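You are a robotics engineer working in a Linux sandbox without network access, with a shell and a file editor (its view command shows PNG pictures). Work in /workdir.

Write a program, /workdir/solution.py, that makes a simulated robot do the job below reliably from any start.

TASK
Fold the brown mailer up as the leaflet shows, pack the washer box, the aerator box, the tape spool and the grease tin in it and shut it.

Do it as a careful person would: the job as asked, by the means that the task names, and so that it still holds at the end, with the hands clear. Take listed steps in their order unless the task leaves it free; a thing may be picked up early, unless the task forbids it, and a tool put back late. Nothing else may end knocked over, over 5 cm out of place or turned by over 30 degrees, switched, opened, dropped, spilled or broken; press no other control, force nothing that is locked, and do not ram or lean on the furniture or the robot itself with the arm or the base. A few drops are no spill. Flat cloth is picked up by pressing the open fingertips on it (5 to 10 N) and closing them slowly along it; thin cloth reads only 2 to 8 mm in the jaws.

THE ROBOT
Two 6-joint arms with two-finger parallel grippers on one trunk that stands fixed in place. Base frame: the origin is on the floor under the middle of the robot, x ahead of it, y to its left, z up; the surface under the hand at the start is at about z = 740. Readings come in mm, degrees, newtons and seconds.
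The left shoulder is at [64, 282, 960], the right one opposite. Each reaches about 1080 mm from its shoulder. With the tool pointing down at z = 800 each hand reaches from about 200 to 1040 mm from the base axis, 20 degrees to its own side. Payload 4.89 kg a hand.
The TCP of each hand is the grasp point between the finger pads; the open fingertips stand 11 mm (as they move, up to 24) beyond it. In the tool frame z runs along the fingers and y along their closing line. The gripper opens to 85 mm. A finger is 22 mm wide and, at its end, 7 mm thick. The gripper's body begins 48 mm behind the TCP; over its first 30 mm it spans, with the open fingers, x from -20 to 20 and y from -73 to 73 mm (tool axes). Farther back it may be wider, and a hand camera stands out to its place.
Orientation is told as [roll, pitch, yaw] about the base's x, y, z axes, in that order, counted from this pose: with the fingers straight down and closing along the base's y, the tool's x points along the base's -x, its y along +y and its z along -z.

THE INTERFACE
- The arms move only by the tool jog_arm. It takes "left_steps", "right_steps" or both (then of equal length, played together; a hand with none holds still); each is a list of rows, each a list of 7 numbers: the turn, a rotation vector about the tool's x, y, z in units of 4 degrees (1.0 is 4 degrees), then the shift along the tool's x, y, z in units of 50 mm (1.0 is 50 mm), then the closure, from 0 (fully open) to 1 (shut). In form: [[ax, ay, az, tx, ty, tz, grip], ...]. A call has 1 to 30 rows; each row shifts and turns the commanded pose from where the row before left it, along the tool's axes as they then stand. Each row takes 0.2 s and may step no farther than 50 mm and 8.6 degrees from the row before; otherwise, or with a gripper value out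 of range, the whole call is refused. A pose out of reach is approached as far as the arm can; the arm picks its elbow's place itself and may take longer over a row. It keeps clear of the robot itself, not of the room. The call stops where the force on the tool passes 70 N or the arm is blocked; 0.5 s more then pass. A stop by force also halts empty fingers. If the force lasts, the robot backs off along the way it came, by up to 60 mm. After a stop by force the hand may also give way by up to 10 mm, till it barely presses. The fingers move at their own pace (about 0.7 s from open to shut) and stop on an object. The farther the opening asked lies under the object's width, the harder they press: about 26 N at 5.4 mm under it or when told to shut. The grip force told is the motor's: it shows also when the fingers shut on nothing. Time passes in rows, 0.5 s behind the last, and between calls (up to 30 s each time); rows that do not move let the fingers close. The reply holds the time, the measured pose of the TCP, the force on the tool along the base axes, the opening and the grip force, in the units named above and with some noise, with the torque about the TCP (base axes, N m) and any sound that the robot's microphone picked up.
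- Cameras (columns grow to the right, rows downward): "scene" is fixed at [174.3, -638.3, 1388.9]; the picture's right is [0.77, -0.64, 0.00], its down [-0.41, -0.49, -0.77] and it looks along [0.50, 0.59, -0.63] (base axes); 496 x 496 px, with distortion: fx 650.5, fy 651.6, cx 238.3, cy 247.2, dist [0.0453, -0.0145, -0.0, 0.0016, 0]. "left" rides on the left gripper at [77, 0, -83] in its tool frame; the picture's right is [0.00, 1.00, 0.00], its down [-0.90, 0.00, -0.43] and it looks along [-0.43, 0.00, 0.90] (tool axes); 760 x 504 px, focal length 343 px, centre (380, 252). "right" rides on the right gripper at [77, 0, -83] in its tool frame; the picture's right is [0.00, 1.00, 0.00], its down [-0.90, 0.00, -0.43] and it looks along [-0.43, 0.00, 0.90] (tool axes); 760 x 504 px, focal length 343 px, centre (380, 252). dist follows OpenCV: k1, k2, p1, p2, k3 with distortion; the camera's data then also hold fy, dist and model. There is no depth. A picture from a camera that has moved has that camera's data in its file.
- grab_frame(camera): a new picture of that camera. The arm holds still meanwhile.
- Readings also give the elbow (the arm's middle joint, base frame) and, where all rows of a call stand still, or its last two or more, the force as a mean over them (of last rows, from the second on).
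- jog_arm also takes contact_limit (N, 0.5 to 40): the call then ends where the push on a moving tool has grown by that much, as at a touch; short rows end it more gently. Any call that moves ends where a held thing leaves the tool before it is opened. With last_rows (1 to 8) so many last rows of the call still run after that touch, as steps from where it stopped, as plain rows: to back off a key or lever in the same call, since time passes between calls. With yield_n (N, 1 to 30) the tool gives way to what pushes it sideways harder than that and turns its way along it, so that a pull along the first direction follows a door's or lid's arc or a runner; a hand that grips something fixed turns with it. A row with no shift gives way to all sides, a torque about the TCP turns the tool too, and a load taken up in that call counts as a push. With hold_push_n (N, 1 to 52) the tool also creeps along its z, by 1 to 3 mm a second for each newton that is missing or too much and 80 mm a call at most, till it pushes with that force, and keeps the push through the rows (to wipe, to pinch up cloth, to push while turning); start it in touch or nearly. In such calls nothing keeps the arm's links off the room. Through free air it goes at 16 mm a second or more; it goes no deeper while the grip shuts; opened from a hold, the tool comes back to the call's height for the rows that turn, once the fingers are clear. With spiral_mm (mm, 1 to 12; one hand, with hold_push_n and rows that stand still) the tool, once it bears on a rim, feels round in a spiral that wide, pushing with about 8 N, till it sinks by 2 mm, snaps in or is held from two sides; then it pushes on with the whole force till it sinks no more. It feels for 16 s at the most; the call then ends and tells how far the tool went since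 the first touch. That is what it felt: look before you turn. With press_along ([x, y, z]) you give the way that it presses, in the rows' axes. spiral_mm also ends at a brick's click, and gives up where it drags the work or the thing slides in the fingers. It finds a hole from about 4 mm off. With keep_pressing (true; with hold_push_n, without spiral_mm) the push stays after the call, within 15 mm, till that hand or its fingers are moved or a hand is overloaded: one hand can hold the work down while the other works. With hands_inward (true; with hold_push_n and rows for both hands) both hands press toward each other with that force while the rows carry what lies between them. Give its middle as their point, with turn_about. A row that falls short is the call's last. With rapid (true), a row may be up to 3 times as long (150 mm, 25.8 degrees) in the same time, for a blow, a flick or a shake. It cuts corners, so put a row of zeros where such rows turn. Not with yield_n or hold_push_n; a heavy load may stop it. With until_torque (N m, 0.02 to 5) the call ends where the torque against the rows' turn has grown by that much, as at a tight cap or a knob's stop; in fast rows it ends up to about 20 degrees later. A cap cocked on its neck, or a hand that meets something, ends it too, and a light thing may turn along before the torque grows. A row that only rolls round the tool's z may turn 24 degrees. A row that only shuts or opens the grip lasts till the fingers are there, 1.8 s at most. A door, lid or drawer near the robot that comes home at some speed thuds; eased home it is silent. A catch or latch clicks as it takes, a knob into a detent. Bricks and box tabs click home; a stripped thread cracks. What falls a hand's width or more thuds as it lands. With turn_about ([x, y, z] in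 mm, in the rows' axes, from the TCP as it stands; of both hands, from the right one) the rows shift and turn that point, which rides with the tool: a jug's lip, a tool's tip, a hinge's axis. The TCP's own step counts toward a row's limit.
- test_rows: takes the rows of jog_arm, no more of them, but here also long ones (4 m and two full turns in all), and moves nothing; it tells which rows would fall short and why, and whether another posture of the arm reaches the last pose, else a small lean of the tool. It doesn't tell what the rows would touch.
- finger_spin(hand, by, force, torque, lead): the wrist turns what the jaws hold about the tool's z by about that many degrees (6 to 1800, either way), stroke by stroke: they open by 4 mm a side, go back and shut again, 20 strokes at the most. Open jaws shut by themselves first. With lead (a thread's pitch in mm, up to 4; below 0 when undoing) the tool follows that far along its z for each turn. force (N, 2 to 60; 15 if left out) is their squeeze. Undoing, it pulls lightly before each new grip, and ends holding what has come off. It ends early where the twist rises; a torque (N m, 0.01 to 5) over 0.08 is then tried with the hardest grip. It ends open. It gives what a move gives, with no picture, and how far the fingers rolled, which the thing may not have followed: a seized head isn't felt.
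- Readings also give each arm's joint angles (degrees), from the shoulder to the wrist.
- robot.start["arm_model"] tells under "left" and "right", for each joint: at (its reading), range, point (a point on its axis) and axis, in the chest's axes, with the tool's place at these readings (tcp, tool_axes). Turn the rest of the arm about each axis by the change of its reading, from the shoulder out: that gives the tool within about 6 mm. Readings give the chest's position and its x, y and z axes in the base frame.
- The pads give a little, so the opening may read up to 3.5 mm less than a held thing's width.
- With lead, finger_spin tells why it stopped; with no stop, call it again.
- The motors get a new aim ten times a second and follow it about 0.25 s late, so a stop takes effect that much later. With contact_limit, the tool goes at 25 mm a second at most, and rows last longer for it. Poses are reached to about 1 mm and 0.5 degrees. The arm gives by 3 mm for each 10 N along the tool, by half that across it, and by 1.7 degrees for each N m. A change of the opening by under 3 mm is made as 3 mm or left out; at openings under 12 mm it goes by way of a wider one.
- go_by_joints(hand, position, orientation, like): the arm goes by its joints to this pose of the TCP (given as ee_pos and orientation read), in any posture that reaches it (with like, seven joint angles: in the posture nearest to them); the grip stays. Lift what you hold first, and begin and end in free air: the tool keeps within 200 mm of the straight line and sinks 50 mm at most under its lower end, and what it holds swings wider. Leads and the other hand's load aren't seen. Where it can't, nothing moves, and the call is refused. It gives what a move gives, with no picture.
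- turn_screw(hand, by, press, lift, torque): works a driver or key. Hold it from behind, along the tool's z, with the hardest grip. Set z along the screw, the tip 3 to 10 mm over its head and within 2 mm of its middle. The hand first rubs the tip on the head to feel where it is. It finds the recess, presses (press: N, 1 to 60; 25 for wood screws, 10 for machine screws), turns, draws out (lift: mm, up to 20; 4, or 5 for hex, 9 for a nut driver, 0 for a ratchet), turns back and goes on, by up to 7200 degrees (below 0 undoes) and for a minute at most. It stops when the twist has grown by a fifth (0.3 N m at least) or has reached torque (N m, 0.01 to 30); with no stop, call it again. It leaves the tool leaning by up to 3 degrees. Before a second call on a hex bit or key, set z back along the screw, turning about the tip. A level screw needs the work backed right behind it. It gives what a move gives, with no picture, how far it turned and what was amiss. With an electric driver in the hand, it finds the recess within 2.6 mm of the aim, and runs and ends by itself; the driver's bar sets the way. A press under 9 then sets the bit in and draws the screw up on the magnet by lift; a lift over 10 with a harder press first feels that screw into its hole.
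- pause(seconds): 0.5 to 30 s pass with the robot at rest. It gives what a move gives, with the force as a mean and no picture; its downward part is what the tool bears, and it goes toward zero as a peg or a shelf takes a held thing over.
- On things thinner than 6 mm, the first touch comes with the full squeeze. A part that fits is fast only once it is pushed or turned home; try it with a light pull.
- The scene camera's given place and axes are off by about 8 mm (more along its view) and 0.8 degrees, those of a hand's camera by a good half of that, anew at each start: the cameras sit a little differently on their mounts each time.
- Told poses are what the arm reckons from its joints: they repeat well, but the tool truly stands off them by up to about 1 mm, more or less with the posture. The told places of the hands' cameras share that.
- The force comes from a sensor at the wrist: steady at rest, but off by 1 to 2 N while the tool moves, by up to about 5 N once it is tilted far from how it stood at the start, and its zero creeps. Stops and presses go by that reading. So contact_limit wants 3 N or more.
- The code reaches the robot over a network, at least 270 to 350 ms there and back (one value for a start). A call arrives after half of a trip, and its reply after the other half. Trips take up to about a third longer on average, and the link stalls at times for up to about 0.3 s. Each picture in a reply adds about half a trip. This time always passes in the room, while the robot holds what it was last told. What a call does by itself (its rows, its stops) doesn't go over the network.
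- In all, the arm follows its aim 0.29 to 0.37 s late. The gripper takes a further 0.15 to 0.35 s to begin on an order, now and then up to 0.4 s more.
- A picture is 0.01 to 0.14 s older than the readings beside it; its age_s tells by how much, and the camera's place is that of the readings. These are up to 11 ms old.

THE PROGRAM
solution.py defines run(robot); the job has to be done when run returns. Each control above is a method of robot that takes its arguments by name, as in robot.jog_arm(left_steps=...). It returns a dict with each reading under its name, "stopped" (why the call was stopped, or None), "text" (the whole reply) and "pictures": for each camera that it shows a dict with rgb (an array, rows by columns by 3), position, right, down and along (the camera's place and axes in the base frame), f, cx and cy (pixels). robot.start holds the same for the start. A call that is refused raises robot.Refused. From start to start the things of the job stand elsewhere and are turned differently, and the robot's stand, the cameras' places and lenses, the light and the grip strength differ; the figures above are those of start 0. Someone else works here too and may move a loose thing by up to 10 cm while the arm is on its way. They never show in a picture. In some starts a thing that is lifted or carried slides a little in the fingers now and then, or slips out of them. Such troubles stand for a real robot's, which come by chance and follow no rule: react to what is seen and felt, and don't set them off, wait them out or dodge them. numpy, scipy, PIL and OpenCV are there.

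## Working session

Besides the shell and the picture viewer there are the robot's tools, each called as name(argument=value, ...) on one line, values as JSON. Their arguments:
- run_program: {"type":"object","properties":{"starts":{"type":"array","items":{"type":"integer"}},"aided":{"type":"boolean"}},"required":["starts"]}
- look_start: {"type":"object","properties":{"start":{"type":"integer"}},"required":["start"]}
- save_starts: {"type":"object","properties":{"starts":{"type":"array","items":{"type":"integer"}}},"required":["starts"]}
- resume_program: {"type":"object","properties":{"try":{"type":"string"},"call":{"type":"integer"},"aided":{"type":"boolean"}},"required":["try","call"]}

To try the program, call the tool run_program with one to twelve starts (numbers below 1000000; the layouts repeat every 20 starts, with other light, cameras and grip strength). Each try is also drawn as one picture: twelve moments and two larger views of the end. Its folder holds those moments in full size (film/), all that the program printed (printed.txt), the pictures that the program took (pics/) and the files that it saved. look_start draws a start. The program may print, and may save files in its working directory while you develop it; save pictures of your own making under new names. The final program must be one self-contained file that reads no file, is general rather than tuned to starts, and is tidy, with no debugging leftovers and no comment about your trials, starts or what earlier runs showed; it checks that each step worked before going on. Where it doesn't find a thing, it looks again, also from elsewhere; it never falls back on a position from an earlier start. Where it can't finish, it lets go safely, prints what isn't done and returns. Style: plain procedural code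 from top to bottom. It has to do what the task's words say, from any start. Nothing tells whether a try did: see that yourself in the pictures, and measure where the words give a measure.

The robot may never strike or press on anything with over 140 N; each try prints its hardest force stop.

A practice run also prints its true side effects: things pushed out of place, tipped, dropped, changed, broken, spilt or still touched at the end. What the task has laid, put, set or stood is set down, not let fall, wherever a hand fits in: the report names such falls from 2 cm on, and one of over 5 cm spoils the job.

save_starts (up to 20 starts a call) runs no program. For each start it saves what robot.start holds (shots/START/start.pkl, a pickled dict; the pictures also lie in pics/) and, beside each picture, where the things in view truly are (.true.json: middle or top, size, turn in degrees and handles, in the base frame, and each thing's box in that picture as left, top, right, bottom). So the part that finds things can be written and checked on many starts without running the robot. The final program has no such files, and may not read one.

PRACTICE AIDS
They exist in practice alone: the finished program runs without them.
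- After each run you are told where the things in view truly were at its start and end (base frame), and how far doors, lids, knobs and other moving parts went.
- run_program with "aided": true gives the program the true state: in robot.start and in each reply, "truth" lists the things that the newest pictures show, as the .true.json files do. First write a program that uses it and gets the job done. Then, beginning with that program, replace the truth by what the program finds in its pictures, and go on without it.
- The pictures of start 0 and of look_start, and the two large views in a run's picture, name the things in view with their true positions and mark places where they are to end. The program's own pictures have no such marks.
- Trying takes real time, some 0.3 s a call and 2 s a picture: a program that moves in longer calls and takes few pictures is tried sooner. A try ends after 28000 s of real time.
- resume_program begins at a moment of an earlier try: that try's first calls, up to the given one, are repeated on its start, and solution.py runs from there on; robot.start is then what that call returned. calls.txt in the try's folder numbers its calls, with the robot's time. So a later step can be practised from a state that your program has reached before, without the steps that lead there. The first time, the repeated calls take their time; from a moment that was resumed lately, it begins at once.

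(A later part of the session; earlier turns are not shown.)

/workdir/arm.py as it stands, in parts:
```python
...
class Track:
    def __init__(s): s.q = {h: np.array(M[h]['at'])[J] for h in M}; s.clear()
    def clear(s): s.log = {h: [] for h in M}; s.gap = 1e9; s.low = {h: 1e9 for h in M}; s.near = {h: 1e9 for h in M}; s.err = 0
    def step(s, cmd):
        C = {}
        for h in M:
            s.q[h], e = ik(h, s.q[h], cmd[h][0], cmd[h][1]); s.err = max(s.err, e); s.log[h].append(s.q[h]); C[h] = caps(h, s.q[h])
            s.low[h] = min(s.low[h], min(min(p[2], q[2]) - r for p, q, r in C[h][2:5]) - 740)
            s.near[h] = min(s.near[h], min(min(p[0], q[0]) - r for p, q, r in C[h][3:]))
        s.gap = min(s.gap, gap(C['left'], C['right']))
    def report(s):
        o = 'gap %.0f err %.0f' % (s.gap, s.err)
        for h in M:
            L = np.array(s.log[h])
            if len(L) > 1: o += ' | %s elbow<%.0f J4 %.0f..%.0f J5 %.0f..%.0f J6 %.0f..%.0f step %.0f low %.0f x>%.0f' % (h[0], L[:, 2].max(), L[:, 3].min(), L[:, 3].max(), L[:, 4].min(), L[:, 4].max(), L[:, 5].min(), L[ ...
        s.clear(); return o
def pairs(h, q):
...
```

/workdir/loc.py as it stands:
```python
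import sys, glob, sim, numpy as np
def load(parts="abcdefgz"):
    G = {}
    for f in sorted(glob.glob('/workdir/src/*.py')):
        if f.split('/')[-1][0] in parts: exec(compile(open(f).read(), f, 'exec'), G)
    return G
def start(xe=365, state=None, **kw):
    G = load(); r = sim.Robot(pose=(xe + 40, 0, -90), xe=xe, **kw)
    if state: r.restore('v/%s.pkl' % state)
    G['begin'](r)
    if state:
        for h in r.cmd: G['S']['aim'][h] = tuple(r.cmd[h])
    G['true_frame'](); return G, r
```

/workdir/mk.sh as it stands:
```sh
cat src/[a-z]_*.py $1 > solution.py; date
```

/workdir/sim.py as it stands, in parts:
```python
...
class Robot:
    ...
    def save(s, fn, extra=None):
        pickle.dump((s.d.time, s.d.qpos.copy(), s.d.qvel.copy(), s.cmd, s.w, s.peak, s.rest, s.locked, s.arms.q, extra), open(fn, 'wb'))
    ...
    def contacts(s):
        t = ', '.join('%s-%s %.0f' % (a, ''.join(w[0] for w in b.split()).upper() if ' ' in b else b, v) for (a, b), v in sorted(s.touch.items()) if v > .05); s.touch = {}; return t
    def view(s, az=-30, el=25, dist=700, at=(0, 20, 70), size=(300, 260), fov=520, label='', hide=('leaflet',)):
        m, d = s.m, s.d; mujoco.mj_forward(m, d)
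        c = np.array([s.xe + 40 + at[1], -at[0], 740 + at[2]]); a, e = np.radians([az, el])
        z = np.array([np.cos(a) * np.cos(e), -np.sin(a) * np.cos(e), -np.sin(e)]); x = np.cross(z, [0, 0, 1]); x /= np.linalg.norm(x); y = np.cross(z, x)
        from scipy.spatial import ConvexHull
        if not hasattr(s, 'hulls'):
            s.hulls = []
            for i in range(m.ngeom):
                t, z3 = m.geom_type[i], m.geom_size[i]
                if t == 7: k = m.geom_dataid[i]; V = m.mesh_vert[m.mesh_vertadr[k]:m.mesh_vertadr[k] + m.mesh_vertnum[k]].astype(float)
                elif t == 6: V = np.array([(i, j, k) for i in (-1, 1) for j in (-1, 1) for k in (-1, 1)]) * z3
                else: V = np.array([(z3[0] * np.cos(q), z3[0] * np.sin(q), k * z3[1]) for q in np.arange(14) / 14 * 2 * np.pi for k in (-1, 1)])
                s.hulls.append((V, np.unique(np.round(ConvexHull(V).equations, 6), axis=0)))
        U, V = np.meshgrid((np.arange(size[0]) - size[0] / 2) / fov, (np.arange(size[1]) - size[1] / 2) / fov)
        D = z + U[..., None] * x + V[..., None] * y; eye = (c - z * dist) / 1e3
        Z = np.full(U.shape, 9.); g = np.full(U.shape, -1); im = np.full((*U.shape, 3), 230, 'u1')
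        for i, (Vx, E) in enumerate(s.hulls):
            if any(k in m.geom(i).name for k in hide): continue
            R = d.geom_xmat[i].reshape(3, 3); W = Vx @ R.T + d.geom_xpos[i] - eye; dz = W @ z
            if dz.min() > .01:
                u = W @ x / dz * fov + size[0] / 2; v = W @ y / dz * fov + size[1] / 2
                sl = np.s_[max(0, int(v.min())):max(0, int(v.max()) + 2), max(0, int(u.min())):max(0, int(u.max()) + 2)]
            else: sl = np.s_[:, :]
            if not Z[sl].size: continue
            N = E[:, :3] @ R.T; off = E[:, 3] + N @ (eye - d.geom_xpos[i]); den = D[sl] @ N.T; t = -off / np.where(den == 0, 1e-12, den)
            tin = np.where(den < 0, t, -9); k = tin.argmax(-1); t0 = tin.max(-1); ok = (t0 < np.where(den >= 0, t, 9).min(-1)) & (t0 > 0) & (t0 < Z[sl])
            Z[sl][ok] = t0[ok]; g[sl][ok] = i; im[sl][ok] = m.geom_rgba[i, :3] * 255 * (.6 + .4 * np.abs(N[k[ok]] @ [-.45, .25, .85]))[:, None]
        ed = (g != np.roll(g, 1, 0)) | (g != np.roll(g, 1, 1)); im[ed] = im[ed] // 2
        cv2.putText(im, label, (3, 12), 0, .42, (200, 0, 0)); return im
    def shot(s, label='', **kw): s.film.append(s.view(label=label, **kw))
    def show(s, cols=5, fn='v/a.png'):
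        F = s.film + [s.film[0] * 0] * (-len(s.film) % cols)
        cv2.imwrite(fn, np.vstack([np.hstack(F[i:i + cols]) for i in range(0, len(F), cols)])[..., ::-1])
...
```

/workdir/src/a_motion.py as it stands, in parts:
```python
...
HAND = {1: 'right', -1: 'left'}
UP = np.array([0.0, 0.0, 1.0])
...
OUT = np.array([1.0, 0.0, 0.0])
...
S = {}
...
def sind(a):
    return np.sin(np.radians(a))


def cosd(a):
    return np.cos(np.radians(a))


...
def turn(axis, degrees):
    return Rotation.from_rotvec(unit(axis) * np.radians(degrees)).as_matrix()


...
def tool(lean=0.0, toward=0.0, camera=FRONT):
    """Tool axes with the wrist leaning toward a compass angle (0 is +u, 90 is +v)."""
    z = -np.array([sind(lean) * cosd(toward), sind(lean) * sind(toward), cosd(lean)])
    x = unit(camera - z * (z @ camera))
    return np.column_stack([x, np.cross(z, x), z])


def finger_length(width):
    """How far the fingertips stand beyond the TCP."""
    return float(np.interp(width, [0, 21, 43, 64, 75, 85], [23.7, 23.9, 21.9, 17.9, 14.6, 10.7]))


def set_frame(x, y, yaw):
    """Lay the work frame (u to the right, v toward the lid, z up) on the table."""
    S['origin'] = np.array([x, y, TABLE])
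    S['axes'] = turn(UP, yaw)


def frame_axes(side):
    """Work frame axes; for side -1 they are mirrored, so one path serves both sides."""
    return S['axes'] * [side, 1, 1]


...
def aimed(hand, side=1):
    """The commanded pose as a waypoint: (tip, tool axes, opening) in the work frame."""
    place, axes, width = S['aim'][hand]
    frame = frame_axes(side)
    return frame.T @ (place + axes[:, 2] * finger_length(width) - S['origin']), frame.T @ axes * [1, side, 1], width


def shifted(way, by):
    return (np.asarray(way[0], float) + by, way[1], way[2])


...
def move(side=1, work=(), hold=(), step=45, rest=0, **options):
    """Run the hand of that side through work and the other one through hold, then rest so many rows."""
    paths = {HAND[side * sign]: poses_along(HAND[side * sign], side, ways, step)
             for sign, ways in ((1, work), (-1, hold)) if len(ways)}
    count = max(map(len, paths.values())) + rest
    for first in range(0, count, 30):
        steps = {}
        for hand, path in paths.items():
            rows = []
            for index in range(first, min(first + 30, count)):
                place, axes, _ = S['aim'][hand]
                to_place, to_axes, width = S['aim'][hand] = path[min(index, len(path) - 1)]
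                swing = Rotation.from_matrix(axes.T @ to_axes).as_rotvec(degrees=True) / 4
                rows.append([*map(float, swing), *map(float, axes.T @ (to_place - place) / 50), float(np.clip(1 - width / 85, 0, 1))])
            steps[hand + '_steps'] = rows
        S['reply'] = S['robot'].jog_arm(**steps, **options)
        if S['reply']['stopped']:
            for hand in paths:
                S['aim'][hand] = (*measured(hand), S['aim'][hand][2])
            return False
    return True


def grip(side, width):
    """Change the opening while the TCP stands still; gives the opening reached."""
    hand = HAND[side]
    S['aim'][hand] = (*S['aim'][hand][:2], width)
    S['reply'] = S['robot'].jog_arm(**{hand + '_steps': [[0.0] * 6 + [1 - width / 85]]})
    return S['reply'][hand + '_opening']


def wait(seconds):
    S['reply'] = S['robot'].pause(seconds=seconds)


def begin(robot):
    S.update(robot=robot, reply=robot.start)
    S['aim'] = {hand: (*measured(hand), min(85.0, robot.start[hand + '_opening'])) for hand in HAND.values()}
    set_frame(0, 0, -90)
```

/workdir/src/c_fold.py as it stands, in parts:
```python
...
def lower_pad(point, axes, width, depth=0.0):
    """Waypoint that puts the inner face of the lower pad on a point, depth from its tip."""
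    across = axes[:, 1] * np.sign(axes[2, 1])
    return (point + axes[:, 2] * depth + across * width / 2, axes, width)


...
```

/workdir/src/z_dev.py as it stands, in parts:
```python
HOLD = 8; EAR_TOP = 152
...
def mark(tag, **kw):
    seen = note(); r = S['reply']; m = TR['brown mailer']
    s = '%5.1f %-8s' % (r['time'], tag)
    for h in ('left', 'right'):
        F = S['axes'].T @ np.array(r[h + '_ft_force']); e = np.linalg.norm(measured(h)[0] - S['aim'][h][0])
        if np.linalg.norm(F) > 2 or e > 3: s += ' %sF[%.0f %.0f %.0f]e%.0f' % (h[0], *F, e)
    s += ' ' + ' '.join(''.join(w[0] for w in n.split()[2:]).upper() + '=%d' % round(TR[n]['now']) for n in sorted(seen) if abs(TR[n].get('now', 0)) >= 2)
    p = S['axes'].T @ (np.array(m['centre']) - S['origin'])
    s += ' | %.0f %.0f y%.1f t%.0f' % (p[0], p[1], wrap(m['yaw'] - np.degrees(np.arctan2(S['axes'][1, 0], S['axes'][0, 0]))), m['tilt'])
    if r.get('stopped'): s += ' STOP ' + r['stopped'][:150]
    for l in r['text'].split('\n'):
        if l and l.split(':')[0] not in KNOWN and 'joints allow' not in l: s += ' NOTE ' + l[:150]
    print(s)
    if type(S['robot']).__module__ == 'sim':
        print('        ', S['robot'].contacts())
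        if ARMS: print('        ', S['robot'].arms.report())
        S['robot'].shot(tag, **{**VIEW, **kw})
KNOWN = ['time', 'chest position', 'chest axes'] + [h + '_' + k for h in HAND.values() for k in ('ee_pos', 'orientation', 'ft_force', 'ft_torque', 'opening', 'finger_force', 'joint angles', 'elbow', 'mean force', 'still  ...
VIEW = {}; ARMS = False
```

```bash
cd /workdir && cat > r2.py <<'E'
import pickle, re
def probe(hand, poses, g):
    place, axes, _ = S['aim'][hand]; rows = []
    for to_place, to_axes in poses:
        swing = Rotation.from_matrix(axes.T @ to_axes).as_rotvec(degrees=True) / 4
        rows.append([*map(float, swing), *map(float, axes.T @ (to_place - place) / 50), g])
        place, axes = to_place, to_axes
    return S['robot'].test_rows(**{hand + '_steps': rows})['text']
def run(robot):
    begin(robot); set_frame(0, 0, -90); out = []
    move(hold=[((-550, 600, 350), tool(), 0)])
    for width in (60, 85, 30):
      grip(1, width)
      for u, z in ((45, -20), (0, -20), (90, -20), (45, -8)):
        s = 'w%d u%d z%d:' % (width, u, z)
        for lean in (10, 18, 25, 32, 38):
            if width != 60 and u != 45: continue
            axes = tool(lean, -90, OUT); F = frame_axes(1); R = F @ axes; xs = np.r_[400, np.linspace(330, 190, 29)]
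            poses = [(S['origin'] + F @ lower_pad(np.array([u, x, z]), axes, width)[0] - R[:, 2] * finger_length(width), R) for x in xs]
            t = probe('right', poses, 1 - width / 85); m = re.search(r'\(row (\d+): ([^;]*)', t)
            s += ' %d>%s' % (lean, '%d%s' % (xs[int(m.group(1)) - 2], '' if 'meet' in m.group(2) else '?') if m else 'ok')
        print(s)
E
sh mk.sh r2.py
```

```text
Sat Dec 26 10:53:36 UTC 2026
```

run_program(starts=[6], aided=true)

```text
start 6: the program ran to its end; ended at 24 s after 44 calls; force stops 0; side effects: none; picture: runs/018_start6/film.png
truly, at the start (base frame, mm): brown mailer middle [542.0, 30.0, 741.0], turned 125.0 degrees; washer box middle [525.0, 336.0, 749.0], turned 104.0 degrees; brown mailer inside top [539.0, 27.0, 743.0], turned 125.0 degrees; aerator box middle [424.0, -352.0, 749.0], turned -123.0 degrees; tape spool middle [399.0, 278.0, 748.0], turned -19.0 degrees; grease tin middle [591.0, -259.0, 748.0], turned -134.0 degrees; brown mailer left back ear middle [534.0, -110.0, 741.0], turned to 0.0 degrees (shut 90.0, open 0.0); brown mailer left lid wing middle [456.0, -152.0, 741.0], turned to 0.0 degrees (shut 90.0, open 0.0); brown mailer left inner wall middle [650.0, -126.0, 741.0], turned to 0.0 degrees (shut 90.0, open 0.0); brown mailer left wall top middle [630.0, -98.0, 741.0], turned to 0.0 degrees (shut 90.0, open 0.0); brown mailer left outer wall middle [610.0, -69.0, 741.0], turned to -0.0 degrees (shut 90.0, open 0.0); brown mailer right front ear middle [550.0, 169.0, 741.0], turned to -0.0 degrees (shut 90.0, open 0.0); brown mailer right inner wall middle [434.0, 185.0, 741.0], turned to 0.0 degrees (shut 90.0, open 0.0); brown mailer right wall top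 middle [454.0, 157.0, 741.0], turned to 0.0 degrees (shut 90.0, open 0.0); brown mailer right outer wall middle [474.0, 128.0, 741.0], turned to -0.0 degrees (shut 90.0, open 0.0); brown mailer lid middle [399.0, -70.0, 741.0], turned to -0.0 degrees (shut 90.0, open 0.0)
truly, at the end (base frame, mm): brown mailer middle [542.0, 30.0, 741.0], turned 125.0 degrees; washer box middle [525.0, 336.0, 749.0], turned 104.0 degrees; brown mailer inside top [539.0, 27.0, 743.0], turned 125.0 degrees; aerator box middle [424.0, -352.0, 749.0], turned -123.0 degrees; tape spool middle [399.0, 278.0, 748.0], turned -19.0 degrees; grease tin middle [591.0, -259.0, 748.0], turned -134.0 degrees; brown mailer left back ear middle [534.0, -110.0, 741.0], turned to 0.0 degrees (shut 90.0, open 0.0); brown mailer left lid wing middle [456.0, -152.0, 741.0], turned to 0.0 degrees (shut 90.0, open 0.0); brown mailer left inner wall middle [650.0, -126.0, 741.0], turned to 0.0 degrees (shut 90.0, open 0.0); brown mailer left wall top middle [630.0, -98.0, 741.0], turned to 0.0 degrees (shut 90.0, open 0.0); brown mailer left outer wall middle [610.0, -69.0, 741.0], turned to -0.0 degrees (shut 90.0, open 0.0); brown mailer lid middle [399.0, -70.0, 741.0], turned to -0.0 degrees (shut 90.0, open 0.0); brown mailer back wall middle [470.0, -21.0, 741.0], turned to -0.0 degrees (shut 90.0, open 0.0); brown mailer left front ear middle [676.0, -11.0, 741.0], turned to -0.0 degrees (shut 90.0, open 0.0); brown mailer tuck flap middle [331.0, -117.0, 741.0], turned to -0.0 degrees (shut 90.0, open 0.0); brown mailer front wall middle [614.0, 80.0, 741.0], turned to 0.0 degrees (shut 90.0, open 0.0)
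truly, parts that move: brown mailer left back ear turns from 90 (shut) to 0 (open) degrees: 0 at the start, 0 to 0 on the way, 0 at the end; brown mailer left lid wing turns from 90 (shut) to 0 (open) degrees: 0 at the start, 0 to 0 on the way, 0 at the end; brown mailer left inner wall turns from 90 (shut) to 0 (open) degrees: 0 at the start, 0 to 0 on the way, 0 at the end; brown mailer left wall top turns from 90 (shut) to 0 (open) degrees: 0 at the start, 0 to 0 on the way, 0 at the end; brown mailer left outer wall turns from 90 (shut) to 0 (open) degrees: -0 at the start, -0 to -0 on the way, -0 at the end; brown mailer right front ear turns from 90 (shut) to 0 (open) degrees: -0 at the start, -0 to -0 on the way, -0 at the end; brown mailer right inner wall turns from 90 (shut) to 0 (open) degrees: 0 at the start, 0 to 0 on the way, 0 at the end; brown mailer right wall top turns from 90 (shut) to 0 (open) degrees: 0 at the start, 0 to 0 on the way, 0 at the end
w60 u45 z-20: 10>215 18>230 25>240 32>250 38>255
w60 u0 z-20: 10>215 18>230 25>240 32>250 38>255
w60 u90 z-20: 10>215 18>230 25>240 32>250 38>255
w60 u45 z-8: 10>210 18>225 25>235 32>250 38>255
w85 u45 z-20: 10>205 18>220 25>230 32>240 38>245
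w85 u0 z-20:
w85 u90 z-20:
w85 u45 z-8: 10>205 18>215 25>225 32>235 38>245
w30 u45 z-20: 10>225 18>240 25>250 32>255 38>265
w30 u0 z-20:
w30 u90 z-20:
w30 u45 z-8: 10>220 18>235 25>250 32>255 38>265
```

```bash
cd /workdir && python3 - <<'E'
s=open('arm.py').read()
s=s.replace("def clear(s): s.log","def clear(s): s.own = {h: (1e9, '') for h in M}; s.log")
s=s.replace("            s.near[h] = min(","            d = pairs(h, s.q[h]); s.own[h] = min(s.own[h], min((d[k] - v, k) for k, v in THR.items()))\n            s.near[h] = min(")
s=s.replace("""o += ' | %s elbow<%.0f J4 %.0f..%.0f J5 %.0f..%.0f J6 %.0f..%.0f step %.0f low %.0f x>%.0f' % (h[0], L[:, 2].max(), L[:, 3].min(), L[:, 3].max(), L[:, 4].min(), L[:, 4].max(), L[:, 5].min(), L[:, 5].max(), np.abs(np.diff(L, axis=0)).max(), s.low[h], s.near[h])""",
"""o += ''.join(' %s:%s' % (h[0], t) for bad, t in ((L[:, 2].max() > 153, 'elbow %.0f' % L[:, 2].max()), (L[:, 3].max() > 255 or L[:, 3].min() < -50, 'J4 %.0f..%.0f' % (L[:, 3].min(), L[:, 3].max())), (L[:, 4].min() < 20 or L[:, 4].max() > 155, 'J5 %.0f..%.0f' % (L[:, 4].min(), L[:, 4].max())), (np.abs(L[:, 5]).max() > 155, 'J6 %.0f' % np.abs(L[:, 5]).max()), (np.abs(np.diff(L, axis=0)).max() > 20, 'step %.0f' % np.abs(np.diff(L, axis=0)).max()), (s.low[h] < 40, 'low %.0f' % s.low[h]), (s.own[h][0] < 25, 'own %.0f %s' % s.own[h])) if bad)""")
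s=s.replace("o = 'gap %.0f err %.0f' % (s.gap, s.err)","o = ('gap %.0f' % s.gap if s.gap < 60 else '') + (' err %.0f' % s.err if s.err > 1 else '')")
s+="THR = {'w1-ped': 152, 'w2-sho': 149, 'fore-sho': 156, 'cam-upper': 94, 'w1-beam': 74, 'w2-beam': 70, 'w3-beam': 65, 'cam-beam': 30, 'w2-ped': 160}\n"
open('arm.py','w').write(s)
s=open('src/z_dev.py').read()
s=s.replace("""    print(s)
    if type(S['robot']).__module__ == 'sim':
        print('        ', S['robot'].contacts())
        if ARMS: print('        ', S['robot'].arms.report())
        S['robot'].shot(tag, **{**VIEW, **kw})""","""    if type(S['robot']).__module__ == 'sim':
        s += '  // ' + S['robot'].contacts() + ' // ' + S['robot'].arms.report()
        S['robot'].shot(tag, **{**VIEW, **kw})
    print(s)""")
open('src/z_dev.py','w').write(s)
s=open('src/a_motion.py').read()
s=s.replace("if S['reply']['stopped']:","if S['reply']['stopped'] or 'out of reach' in S['reply']['text']:")
open('src/a_motion.py','w').write(s)
s=open('sim.py').read()
s=s.replace("c = np.array([s.xe + 40 + at[1], -at[0], 740 + at[2]])","c = np.array([getattr(s, 'x0', s.xe + 80) + at[1], -at[0], 740 + at[2]])")
open('sim.py','w').write(s)
s=open('loc.py').read()
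s=s.replace("xe + 40","xe + 81.5")
open('loc.py','w').write(s)
E
cat > src/c_fold.py <<'E'

# ----------------------------------------------------------------- folding

HALF_DEPTH = 56.5
HALF_WIDTH = 88.3
OVERHANG = 38.0
CLEAR = ((210, 0, 170), tool(10), 0)


def about_u(hinge_v, angle, radius, u):
    """Point at that angle from +v (toward up) around a crease that runs along u."""
    return np.array([u, hinge_v + radius * cosd(angle), 1.5 + radius * sind(angle)])


def pressing(u, v, axes):
    """Waypoints that set the shut fingers on the flat card with about 20 N."""
    corner = 8 * abs(axes[2, 0]) + 7 * abs(axes[2, 1])
    return [((u, v, 16 + corner), axes, 0), ((u, v, corner - 5.5), axes, 0, 8)]


def lower_pad(point, axes, width, depth=0.0):
    """Waypoint that puts the inner face of the lower pad on a point, depth from its tip."""
    across = axes[:, 1] * np.sign(axes[2, 1])
    return (point + axes[:, 2] * depth + across * width / 2, axes, width)


def raise_back_wall():
    upright, stand = tool(20, 180), tool(45, 180)

    def low(toward):
        return tool(60, toward, UP)

    move(work=[((130, 280, 120), low(15), 0), ((130, 280, 12), low(15), 0)],
         hold=[((-60, -117, 90), upright, 0), ((-60, -117, 12), upright, 0), ((-60, -117, -3.5), upright, 0, 4)]); mark('tilted')
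    move(work=[((45, 255, 12), low(15), 0, 25), ((45, 255, 20), low(15), 0)]); mark('under')
    move(hold=[((-60, -117, 15), upright, 0, 6), ((-120, 5, 45), stand, 0), *pressing(-120, 5, stand)]); mark('held')
    arc = [(about_u(HALF_DEPTH, a, 200, 45) - np.interp(a, [10, 90], [12, 0]) * UP, low(np.interp(a, [30, 110], [15, 35])), 0) for a in np.linspace(12, 147, 20)]
    move(work=arc, rest=2); mark('over')
    wait(HOLD); mark('waited')
    move(work=[*arc[:6:-2], shifted(arc[7], 130 * OUT)]); mark('free')


def raise_front_wall():
    stand, axes, width = tool(25, 180), tool(36, -90, OUT), 64

    def at(angle):
        swing = turn(-OUT, angle)
        if angle < 52:
            return lower_pad([45, -HALF_DEPTH, 1.5] + swing @ [0, -63, -1.5], axes, width, 18)
        return lower_pad([45, -HALF_DEPTH, 1.5] + swing @ [0, -45, -1.5], axes, width)

    start = shifted(at(0), [0, -19, -6])
    move(work=[((200, 60, 180), tool(10), 0), shifted(start, [40, 40, 130]), shifted(start, [0, 10, 70]), shifted(start, 25 * UP), start],
         hold=[shifted(aimed('left'), 25 * UP), *pressing(-50, 18, stand)]); mark('ready')
    move(work=[shifted(at(0), -6 * UP)], step=10); mark('under')
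    move(work=[at(a) for a in np.linspace(0, 137, 21)], rest=2); mark('over')
    wait(HOLD); mark('waited')
    move(work=[at(a) for a in (120, 100, 80, 60)] + [shifted(at(60), [0, 0, 70]), CLEAR]); mark('free')


def front_wall_hold(height=0.0, width=0):
    """The holding hand's waypoint with the front wall between its pads, raised by height."""
    return ((-36, -HALF_DEPTH, 33 + height), tool(18, 180, -OUT), width)


def take_front_wall(side):
    tip, axes, _ = aimed(HAND[-side], side)
    over = shifted(front_wall_hold(60, 40), [0, -5, 0])
    move(side, hold=[((tip[0], tip[1], max(tip[2], 95)), axes, 0), over, shifted(over, -60 * UP), front_wall_hold(0, 26)]); mark('astride')
    grip(-side, 0); mark('pinched')


def press_front_wall(side):
    move(side, hold=[front_wall_hold(-4.5)], step=10); mark('pressed')


def leave_front_wall(side):
    move(side, hold=[front_wall_hold()])
    grip(-side, 30)
    move(side, hold=[front_wall_hold(70, 30), (CLEAR[0] * np.array([-1, 1, 1]), tool(10, 180), 0)]); mark('left')


def carry_box(side, x):
    by = x - S['origin'][0]
    move(side, hold=[front_wall_hold(6), (*shifted(front_wall_hold(6), [0, by, 0]), 22), shifted(front_wall_hold(), [0, by, 0])])
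    S['origin'][0] = x; mark('carried')


def fold_ear(side, end):
    """end is -1 for the front ear, 1 for the back ear."""

    def at(angle):
        axes = tool(32, -10) if end < 0 else tool(48, np.interp(angle, [20, 150], [10, -28]))
        along = np.array([cosd(angle), -end * sind(angle), 0])
        behind = np.array([sind(angle), end * cosd(angle), 0])
        corner = 11 * abs(behind @ axes[:, 0]) + 7 * abs(behind @ axes[:, 1])
        return ([85, HALF_DEPTH * end, 20] + 40 * along + (1.5 + corner) * behind, axes, 0)

    start = shifted(at(0), [0, 25 * end, 0])
    if end < 0:
        move(side, work=[shifted(start, [30, 0, 90]), start])
    else:
        move(side, work=[shifted(start, [70, -60, 60]), shifted(start, [70, 0, 10]), start])
    mark('ready')
    move(side, work=[at(a) for a in np.linspace(0, EAR_TOP, 14)], rest=2); mark('over')
    wait(HOLD / 2)
    move(side, work=[at(a) for a in (135, 110, 85, 65)] + [shifted(at(65), [40, -10 * end, 70])]); mark('free')


def roll_side_wall(side):
    width = 50

    def behind(angle):
        point = [HALF_WIDTH, np.interp(angle, [25, 65], [-36, 0]), 1.5] + turn([0, -1, 0], angle) @ [np.interp(angle, [45, 76], [116, 82]), 0, -1.5]
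        return (point, tool(np.interp(angle, [20, 60], [55, 60])), 0)

    def astride(height, lean, opening, gap=1.0):
        axes = tool(lean)
        return (np.array([89.8 + gap, 0, height]) + opening / 2 * np.array([-cosd(lean), 0, sind(lean)]), axes, opening)

    start = behind(4.5)
    move(side, work=[shifted(start, [45, 0, 70]), shifted(start, [45, 0, 2])], hold=[(*front_wall_hold(38), 10)]); mark('lifted')
    move(side, work=[start], step=15); mark('under')
    move(side, hold=[front_wall_hold(5), (*front_wall_hold(-4.5), 5)], step=12); mark('down')
    move(side, work=[behind(a) for a in np.linspace(12, 76, 9)]); mark('up')
    grip(side, width); mark('open')
    move(side, work=[astride(48, 60, width, 7)], step=10); mark('60')
    move(side, work=[astride(46, 40, width, 6), astride(44, 20, width, 3)]); mark('20')
    move(side, work=[astride(40, 0, width)]); mark('0')
    move(side, work=[astride(28, 0, width)], step=6); mark('down')
    move(side, work=[astride(28, 0, w, 2) for w in np.linspace(46, 18, 8)], rest=1); mark('closing')
    move(side, work=[astride(28, 0, 18, 4.1)]); grip(side, 0); mark('shut')
    grip(side, 22); mark('open')
    move(side, work=[shifted(aimed(HAND[side], side), 80 * UP)]); mark('free')
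E
cat > t1.py <<'E'
import loc, sys, numpy as np
G, r = loc.start(305); S = G['S']; G['VIEW'].update(az=-50, at=(0, 60, 60), dist=900)
G['move'](work=[((147, 70, 70), G['tool'](), 0)], hold=[((-147, 70, 70), G['tool'](), 0)]); r.arms.clear()
G['raise_back_wall'](); G['raise_front_wall'](); r.save('v/fw.pkl')
G['take_front_wall'](1); r.x0 = 500; G['carry_box'](1, 500); G['press_front_wall'](1); r.save('v/c.pkl')
r.show(6)
E
time python3 t1.py
```

```text
  6.1 tilted   FW=-4 | -0 -3 y0.0 t12  // L:pad1-FW 4 //  l:own 18 cam-beam
  8.0 under    FW=-5 | 0 -3 y0.0 t12  // L:pad1-FW 3 //  l:own 18 cam-beam
 11.3 held     lF[-3 0 16]e6 rF[1 0 -3]e0 BW=7 LBE=3 LFE=4 LOW=4 L=5 | -0 -0 y0.3 t4  // L:pad1-FW 3, L:pad1-LOW 9, R:follower-1-TF 1, R:follower1-TF 1, R:link-1-TF 1 //  l:own 21 cam-beam
 16.6 over     lF[-2 0 16]e6 BW=127 L=32 | 0 -1 y0.3 t0  // L:pad1-LOW 9, R:follower-1-TF 3, R:pad-1-TF 1 // 
 25.0 waited   lF[-1 0 16]e6 BW=128 L=32 | 1 -1 y0.3 t0  // L:pad1-LOW 9, R:pad-1-TF 1 // 
 28.7 free     lF[-0 0 16]e6 BW=74 L=18 | 1 -1 y0.3 t0  // L:pad1-LOW 9, R:pad-1-TF 1 // 
 35.0 ready    lF[-2 -0 19]e7 BW=73 L=17 | 1 -1 y0.2 t0  // L:box-LLW 0, L:pad1-base 11, L:pad1-LOW 6 //  r:own 9 w3-beam
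 36.3 under    lF[-2 -0 19]e7 BW=73 L=17 | 1 -1 y0.2 t0  // L:pad1-base 11 //  r:own 17 w3-beam
 41.8 over     lF[-1 0 19]e7 BW=73 FW=136 L=17 | 1 -0 y0.2 t0  // L:box-LLW 0, L:pad1-base 11, R:pad1-FW 4 // 
 50.2 waited   lF[-0 0 19]e7 BW=72 FW=136 L=17 | 1 -1 y0.3 t0  // L:pad1-base 11, R:pad1-FW 3 // 
 54.3 free     lF[-0 0 19]e7 BW=72 FW=81 L=17 | 1 -1 y0.3 t0  // L:pad1-base 11, R:pad1-FW 2 // 
 58.6 astride  BW=74 FW=81 L=18 | 8 3 y-2.8 t0  // L:box-TF 1, L:pad1-base 6 // 
 60.5 pinched  BW=74 FW=90 L=18 | 5 0 y0.0 t0  // L:pad-1-FW 10, L:pad1-FW 10 // 
 63.0 carried  BW=74 FW=90 L=18 | 5 -0 y-0.0 t0  // L:pad-1-FW 5, L:pad1-FW 5 // 
 64.1 pressed  lF[0 -0 10]e4 BW=74 FW=90 L=18 | 5 -0 y-0.0 t0  // L:pad-1-FW 5, L:pad1-FW 5 // 
real	0m23.007s
user	0m22.896s
sys	0m0.144s
```

View /workdir/v/a.png

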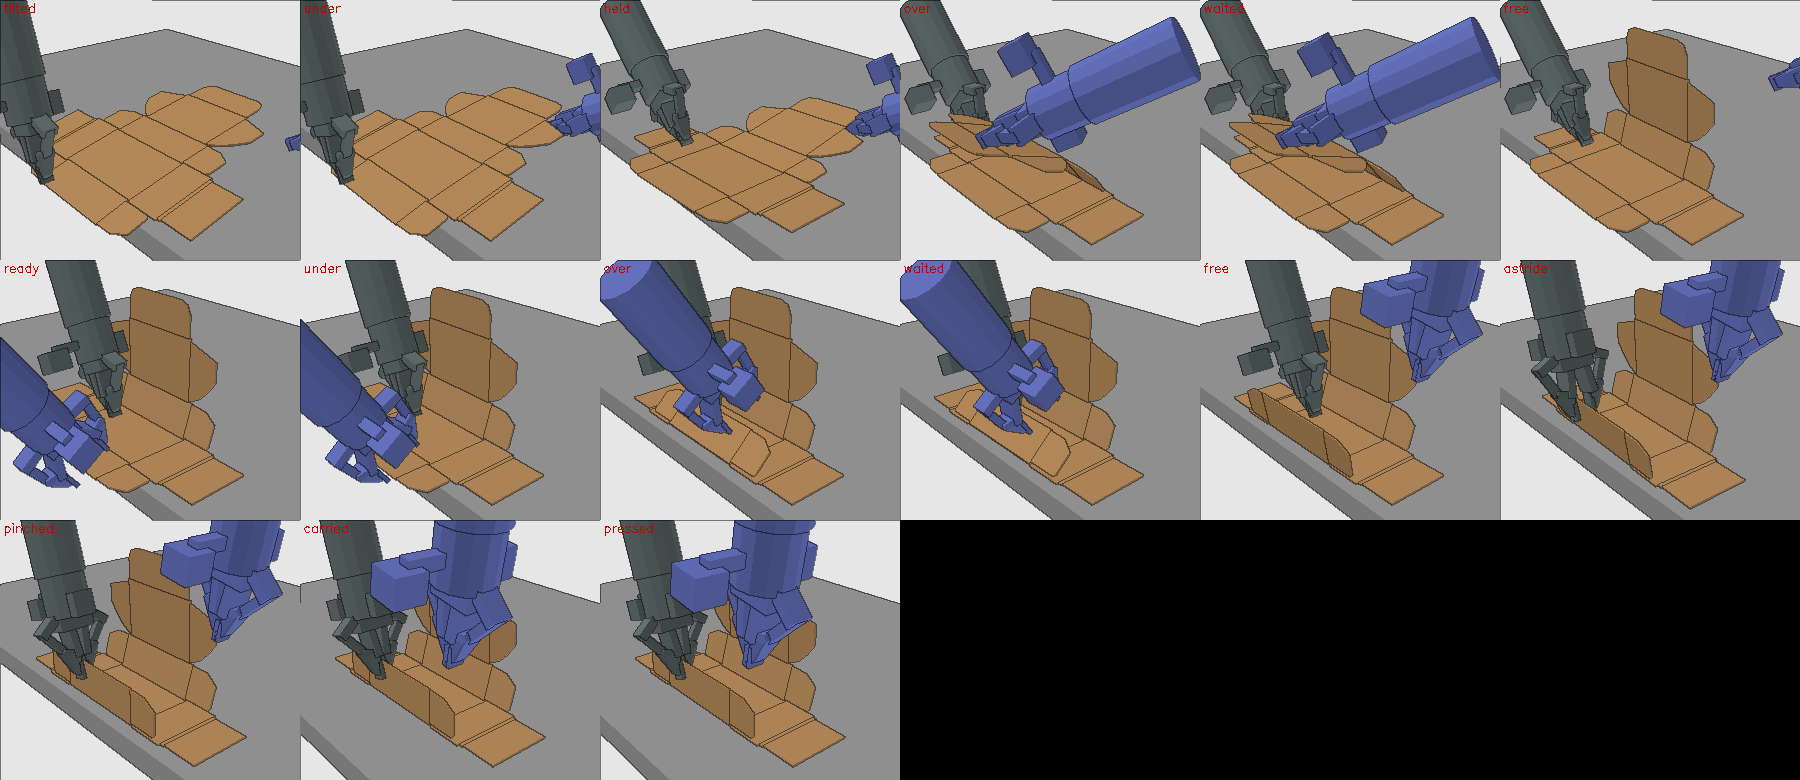

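```bash
cd /workdir && sed -i 's/np.linspace(12, 147, 20)/np.linspace(12, 142, 19)/' src/c_fold.py && python3 - <<'E'
s=open('src/c_fold.py').read()
s=s.replace("move(side, hold=[((tip[0], tip[1], max(tip[2], 95)), axes, 0), over,","move(side, hold=[((tip[0], min(tip[1], -5), max(tip[2], 80)), axes, 0), over,")
open('src/c_fold.py','w').write(s)
E
cat > t2.py <<'E'
import loc, sys, numpy as np
G, r = loc.start(305, 'c'); S = G['S']; r.x0 = 500; G['set_frame'](500, 0, -90); G['VIEW'].update(az=-25, el=35, at=(0, 0, 60), dist=700)
for s in (1, -1):
    if s < 0:
        G['move'](1, work=[G['CLEAR']]); G['leave_front_wall'](1); G['take_front_wall'](-1); G['press_front_wall'](-1)
    for e in (-1, 1): G['fold_ear'](s, e)
r.save('v/e4.pkl')
G['roll_side_wall'](-1); r.save('v/s1.pkl')
r.show(7)
E
python3 t1.py | tail -8; time python3 t2.py
```

```text
 35.7 under    lF[-2 0 19]e7 BW=71 L=17 | 1 -1 y0.3 t0  // L:pad1-base 11 //  r:own 17 w3-beam
 41.2 over     lF[-1 0 19]e7 BW=71 FW=136 L=17 | 1 -0 y0.3 t0  // L:pad1-base 11, R:pad1-FW 4 // 
 49.6 waited   lF[-0 0 19]e7 BW=71 FW=136 L=17 | 2 -1 y0.3 t0  // L:pad1-base 11, R:pad1-FW 3 // 
 53.7 free     lF[-0 0 19]e7 BW=71 FW=81 L=17 | 2 -1 y0.3 t0  // L:pad1-base 11, R:pad1-FW 2 // 
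 57.8 astride  BW=71 FW=81 L=17 | 1 -1 y0.3 t0  // L:pad1-base 6 // 
 59.7 pinched  BW=71 FW=90 L=17 | 1 0 y0.0 t0  // L:pad-1-FW 6, L:pad1-FW 6 // 
 62.2 carried  BW=71 FW=90 L=17 | 1 -0 y-0.0 t0  // L:pad-1-FW 5, L:pad1-FW 5 // 
 63.3 pressed  lF[0 -0 10]e4 BW=71 FW=90 L=17 | 1 -0 y-0.0 t0  // L:pad-1-FW 5, L:pad1-FW 5 // 
 65.5 ready    lF[0 -0 10]e3 BW=71 FW=90 L=17 | 1 -0 y-0.0 t0  // L:pad-1-FW 5, L:pad1-FW 5 // 
 69.6 over     lF[0 -0 10]e3 rF[2 1 -2]e1 BW=71 FW=90 L=17 RFE=161 | 1 0 y0.1 t0  // L:pad-1-FW 7, L:pad1-FW 7, R:follower1-RFE 2, R:link1-RFE 3, R:pad1-RFE 2 // 
 75.7 free     lF[0 -0 9]e3 BW=71 FW=90 L=17 RFE=93 | 1 -0 y-0.0 t0  // L:pad-1-FW 6, L:pad1-FW 6, R:link1-RFE 2, R:pad1-RFE 1 // 
 78.0 ready    lF[0 -0 9]e3 BW=71 FW=90 L=17 RFE=93 | 1 -0 y-0.0 t0  // L:pad-1-FW 5, L:pad1-FW 5 // 
 82.1 over     lF[-3 0 8]e3 rF[1 -0 -2]e1 BW=70 FW=90 L=17 RBE=138 RFE=109 RLW=7 | -1 1 y1.0 t0  // L:pad-1-FW 13, L:pad1-FW 14, R:driver1-RLW 10, R:follower1-RBE 1, R:follower1-RFE 0, R:link1-RFE 1, R:pad1-RBE 3 // 
 88.2 free     lF[-4 0 7]e3 BW=71 FW=90 L=17 RBE=79 RFE=93 RLW=7 | -1 0 y0.4 t0  // L:link-1-FW 13, L:link1-FW 6, L:pad-1-FW 10, L:pad1-FW 9, R:follower1-RFE 2, R:link1-RFE 0, R:pad1-RBE 1 // 
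 96.6 left     BW=71 FW=81 L=17 RBE=79 RFE=93 RLW=7 | 1 0 y0.1 t0  // L:link-1-FW 13, L:link1-FW 1, L:pad-1-FW 7, L:pad1-FW 6 // 
100.5 astride  BW=71 FW=81 L=17 RBE=79 RFE=93 RLW=7 | 1 0 y0.1 t0  //  // 
102.4 pinched  BW=71 FW=90 L=17 RBE=79 RFE=93 RLW=7 | 1 0 y-0.0 t0  // R:pad-1-FW 6, R:pad1-FW 6 // 
103.5 pressed  rF[-0 -0 10]e3 BW=71 FW=90 L=17 RBE=79 RFE=93 RLW=7 | 1 0 y-0.0 t0  // R:pad-1-FW 5, R:pad1-FW 5 // 
105.6 ready    rF[-0 -0 10]e3 BW=71 FW=90 L=17 RBE=79 RFE=93 RLW=7 | 1 0 y-0.0 t0  // R:pad-1-FW 5, R:pad1-FW 5 // 
109.7 over     lF[-2 1 -2]e1 rF[-0 -0 10]e3 BW=71 FW=90 LFE=158 L=17 RBE=79 RFE=93 RLW=7 | 1 0 y-0.0 t0  // L:follower-1-LFE 2, L:link-1-LFE 3, L:pad-1-LFE 2, R:link1-FW 0, R:pad-1-FW 6, R:pad1-FW 6 // 
115.8 free     rF[3 -1 8]e3 BW=71 FW=90 LFE=92 L=17 RBE=79 RFE=93 RLW=7 | 2 -1 y0.0 t0  // L:follower-1-LFE 1, L:link-1-LFE 2, L:pad-1-LFE 1, R:link-1-FW 7, R:link1-FW 18, R:pad-1-FW 5, R:pad1-FW 5 // 
118.1 ready    rF[4 -1 8]e3 BW=71 FW=90 LFE=92 L=17 RBE=79 RFE=93 RLW=7 | 2 -1 y0.0 t0  // R:link-1-FW 2, R:link1-FW 18, R:pad-1-FW 4, R:pad1-FW 5 // 
122.2 over     rF[3 -0 8]e3 BW=70 FW=90 LBE=140 LFE=107 L=17 RBE=79 RFE=93 RLW=7 | 2 -0 y-0.1 t0  // L:follower-1-LBE 1, L:link-1-LFE 0, L:pad-1-LBE 2, R:link-1-FW 5, R:link1-FW 18, R:pad-1-FW 5, R:pad1-FW 5 // 
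128.3 free     rF[-2 -2 10]e4 BW=71 FW=90 LBE=81 LFE=92 L=17 RBE=79 RFE=93 RLW=7 | 0 -1 y-0.2 t0  // L:link-1-LFE 2, L:pad-1-LBE 1, R:link-1-FW 4, R:link1-FW 9, R:pad-1-FW 6, R:pad1-FW 6 // 
130.2 lifted   rF[-0 0 -2]e1 BW=67 FW=71 LBE=81 LFE=92 L=16 RBE=79 RFE=93 RLW=6 | 0 -3 y0.0 t19  // R:pad-1-FW 6, R:pad1-FW 6 // 
131.9 under    lF[-4 0 -2]e1 rF[4 -0 -2]e1 BW=67 FW=72 LBE=81 LFE=92 LIW=2 LOW=3 LWT=2 L=16 RBE=79 RFE=93 RLW=6 | 3 -3 y-0.2 t19  // L:follower-1-LIW 10, R:link1-FW 1, R:pad-1-FW 6, R:pad1-FW 6 // 
133.8 down     lF[-1 -0 -2]e1 rF[2 0 10]e3 BW=71 FW=90 LBE=81 LFE=92 LIW=5 LOW=10 LWT=6 L=17 RBE=79 RFE=93 RLW=7 | 2 0 y-0.3 t0  // L:follower-1-LIW 3, R:link-1-FW 2, R:link1-FW 2, R:pad-1-FW 6, R:pad1-FW 6 // 
136.5 up       lF[-1 0 -1]e1 rF[5 1 10]e4 BW=71 FW=90 LBE=84 LFE=92 LIW=2 LOW=75 LWT=3 L=17 RBE=79 RFE=93 RLW=7 | 3 1 y-0.4 t0  // L:follower-1-LIW 3, L:pad-1-LIW 2, R:link-1-FW 5, R:link1-FW 5, R:pad-1-FW 7, R:pad1-FW 6 // 
138.4 open     lF[-1 -0 -2]e1 rF[6 1 9]e4 BW=71 FW=90 LBE=86 LFE=92 LIW=4 LOW=81 LWT=5 L=17 RBE=79 RFE=93 RLW=7 | 3 1 y-0.4 t0  // L:pad-1-LIW 2, R:link-1-FW 7, R:link1-FW 9, R:pad-1-FW 6, R:pad1-FW 6 // 
140.1 60       lF[-2 -0 1]e1 rF[7 1 9]e4 BW=71 FW=90 LBE=93 LFE=91 LIW=12 LOW=90 LWT=17 L=17 RBE=79 RFE=93 RLW=7 | 3 1 y-0.4 t0  // L:pad-1-LIW 4, R:link-1-FW 7, R:link1-FW 9, R:pad-1-FW 6, R:pad1-FW 6 // 
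142.2 20       lF[-6 -0 14]e5 rF[9 1 9]e4 BW=73 FW=90 LBE=101 LFE=92 LIW=65 LOW=91 LWT=33 L=17 RBE=79 RFE=93 RLW=7 | 4 1 y-0.4 t0  // L:pad-1-LIW 8, R:link-1-FW 8, R:link1-FW 9, R:pad-1-FW 6, R:pad1-FW 6 // 
143.7 0        lF[-6 -0 43]e15 rF[9 1 9]e4 BW=72 FW=90 LBE=95 LFE=94 LIW=102 LOW=91 LWT=10 L=17 RBE=79 RFE=93 RLW=7 | 5 1 y-0.5 t0  // L:pad-1-LIW 23, R:link-1-FW 7, R:link1-FW 9, R:pad-1-FW 6, R:pad1-FW 6 // 
145.0 down     lF[4 -0 24]e8 rF[8 1 9]e4 BW=73 FW=90 LBE=89 LFE=92 LIW=110 LOW=90 LWT=19 L=17 RBE=79 RFE=93 RLW=7 | 5 1 y-0.4 t0  // L:pad-1-LIW 22, R:link-1-FW 3, R:link1-FW 4, R:pad-1-FW 7, R:pad1-FW 7 // 
147.7 closing  lF[25 -4 14]e10 rF[-14 2 8]e5 BW=73 FW=90 LBE=89 LFE=92 LIW=114 LOW=89 LWT=21 L=17 RBE=79 RFE=93 RLW=7 | -4 0 y0.3 t0  // L:pad-1-LIW 18, L:pad1-LOW 12, R:link-1-FW 3, R:link1-FW 17, R:pad-1-FW 7, R:pad1-FW 7 // 
150.7 shut     lF[27 -4 14]e10 rF[-17 1 8]e6 BW=73 FW=90 LBE=89 LFE=92 LIW=114 LOW=89 LWT=21 L=17 RBE=79 RFE=93 RLW=7 | -5 0 y0.3 t0  // L:pad-1-LIW 18, L:pad1-LOW 8, R:link-1-FW 4, R:link1-FW 17, R:pad-1-FW 6, R:pad1-FW 7 // 
152.6 open     lF[26 -4 14]e10 rF[-17 1 10]e6 BW=73 FW=90 LBE=89 LFE=92 LIW=114 LOW=89 LWT=21 L=17 RBE=79 RFE=93 RLW=7 | -5 0 y0.4 t0  // L:pad-1-LIW 18, L:pad1-LOW 9, R:link-1-FW 3, R:link1-FW 4, R:pad-1-FW 7, R:pad1-FW 7 // 
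153.9 free     rF[-5 1 10]e4 BW=71 FW=90 LBE=81 LFE=92 LIW=66 LOW=52 LWT=25 L=17 RBE=79 RFE=93 RLW=7 | -2 0 y0.2 t0  // L:pad-1-LIW 24, L:pad1-LOW 20, L:pad1-LWT 2, R:link-1-FW 5, R:link1-FW 2, R:pad-1-FW 10, R:pad1-FW 9 // 
real	0m42.272s
user	0m42.321s
sys	0m0.126s
```

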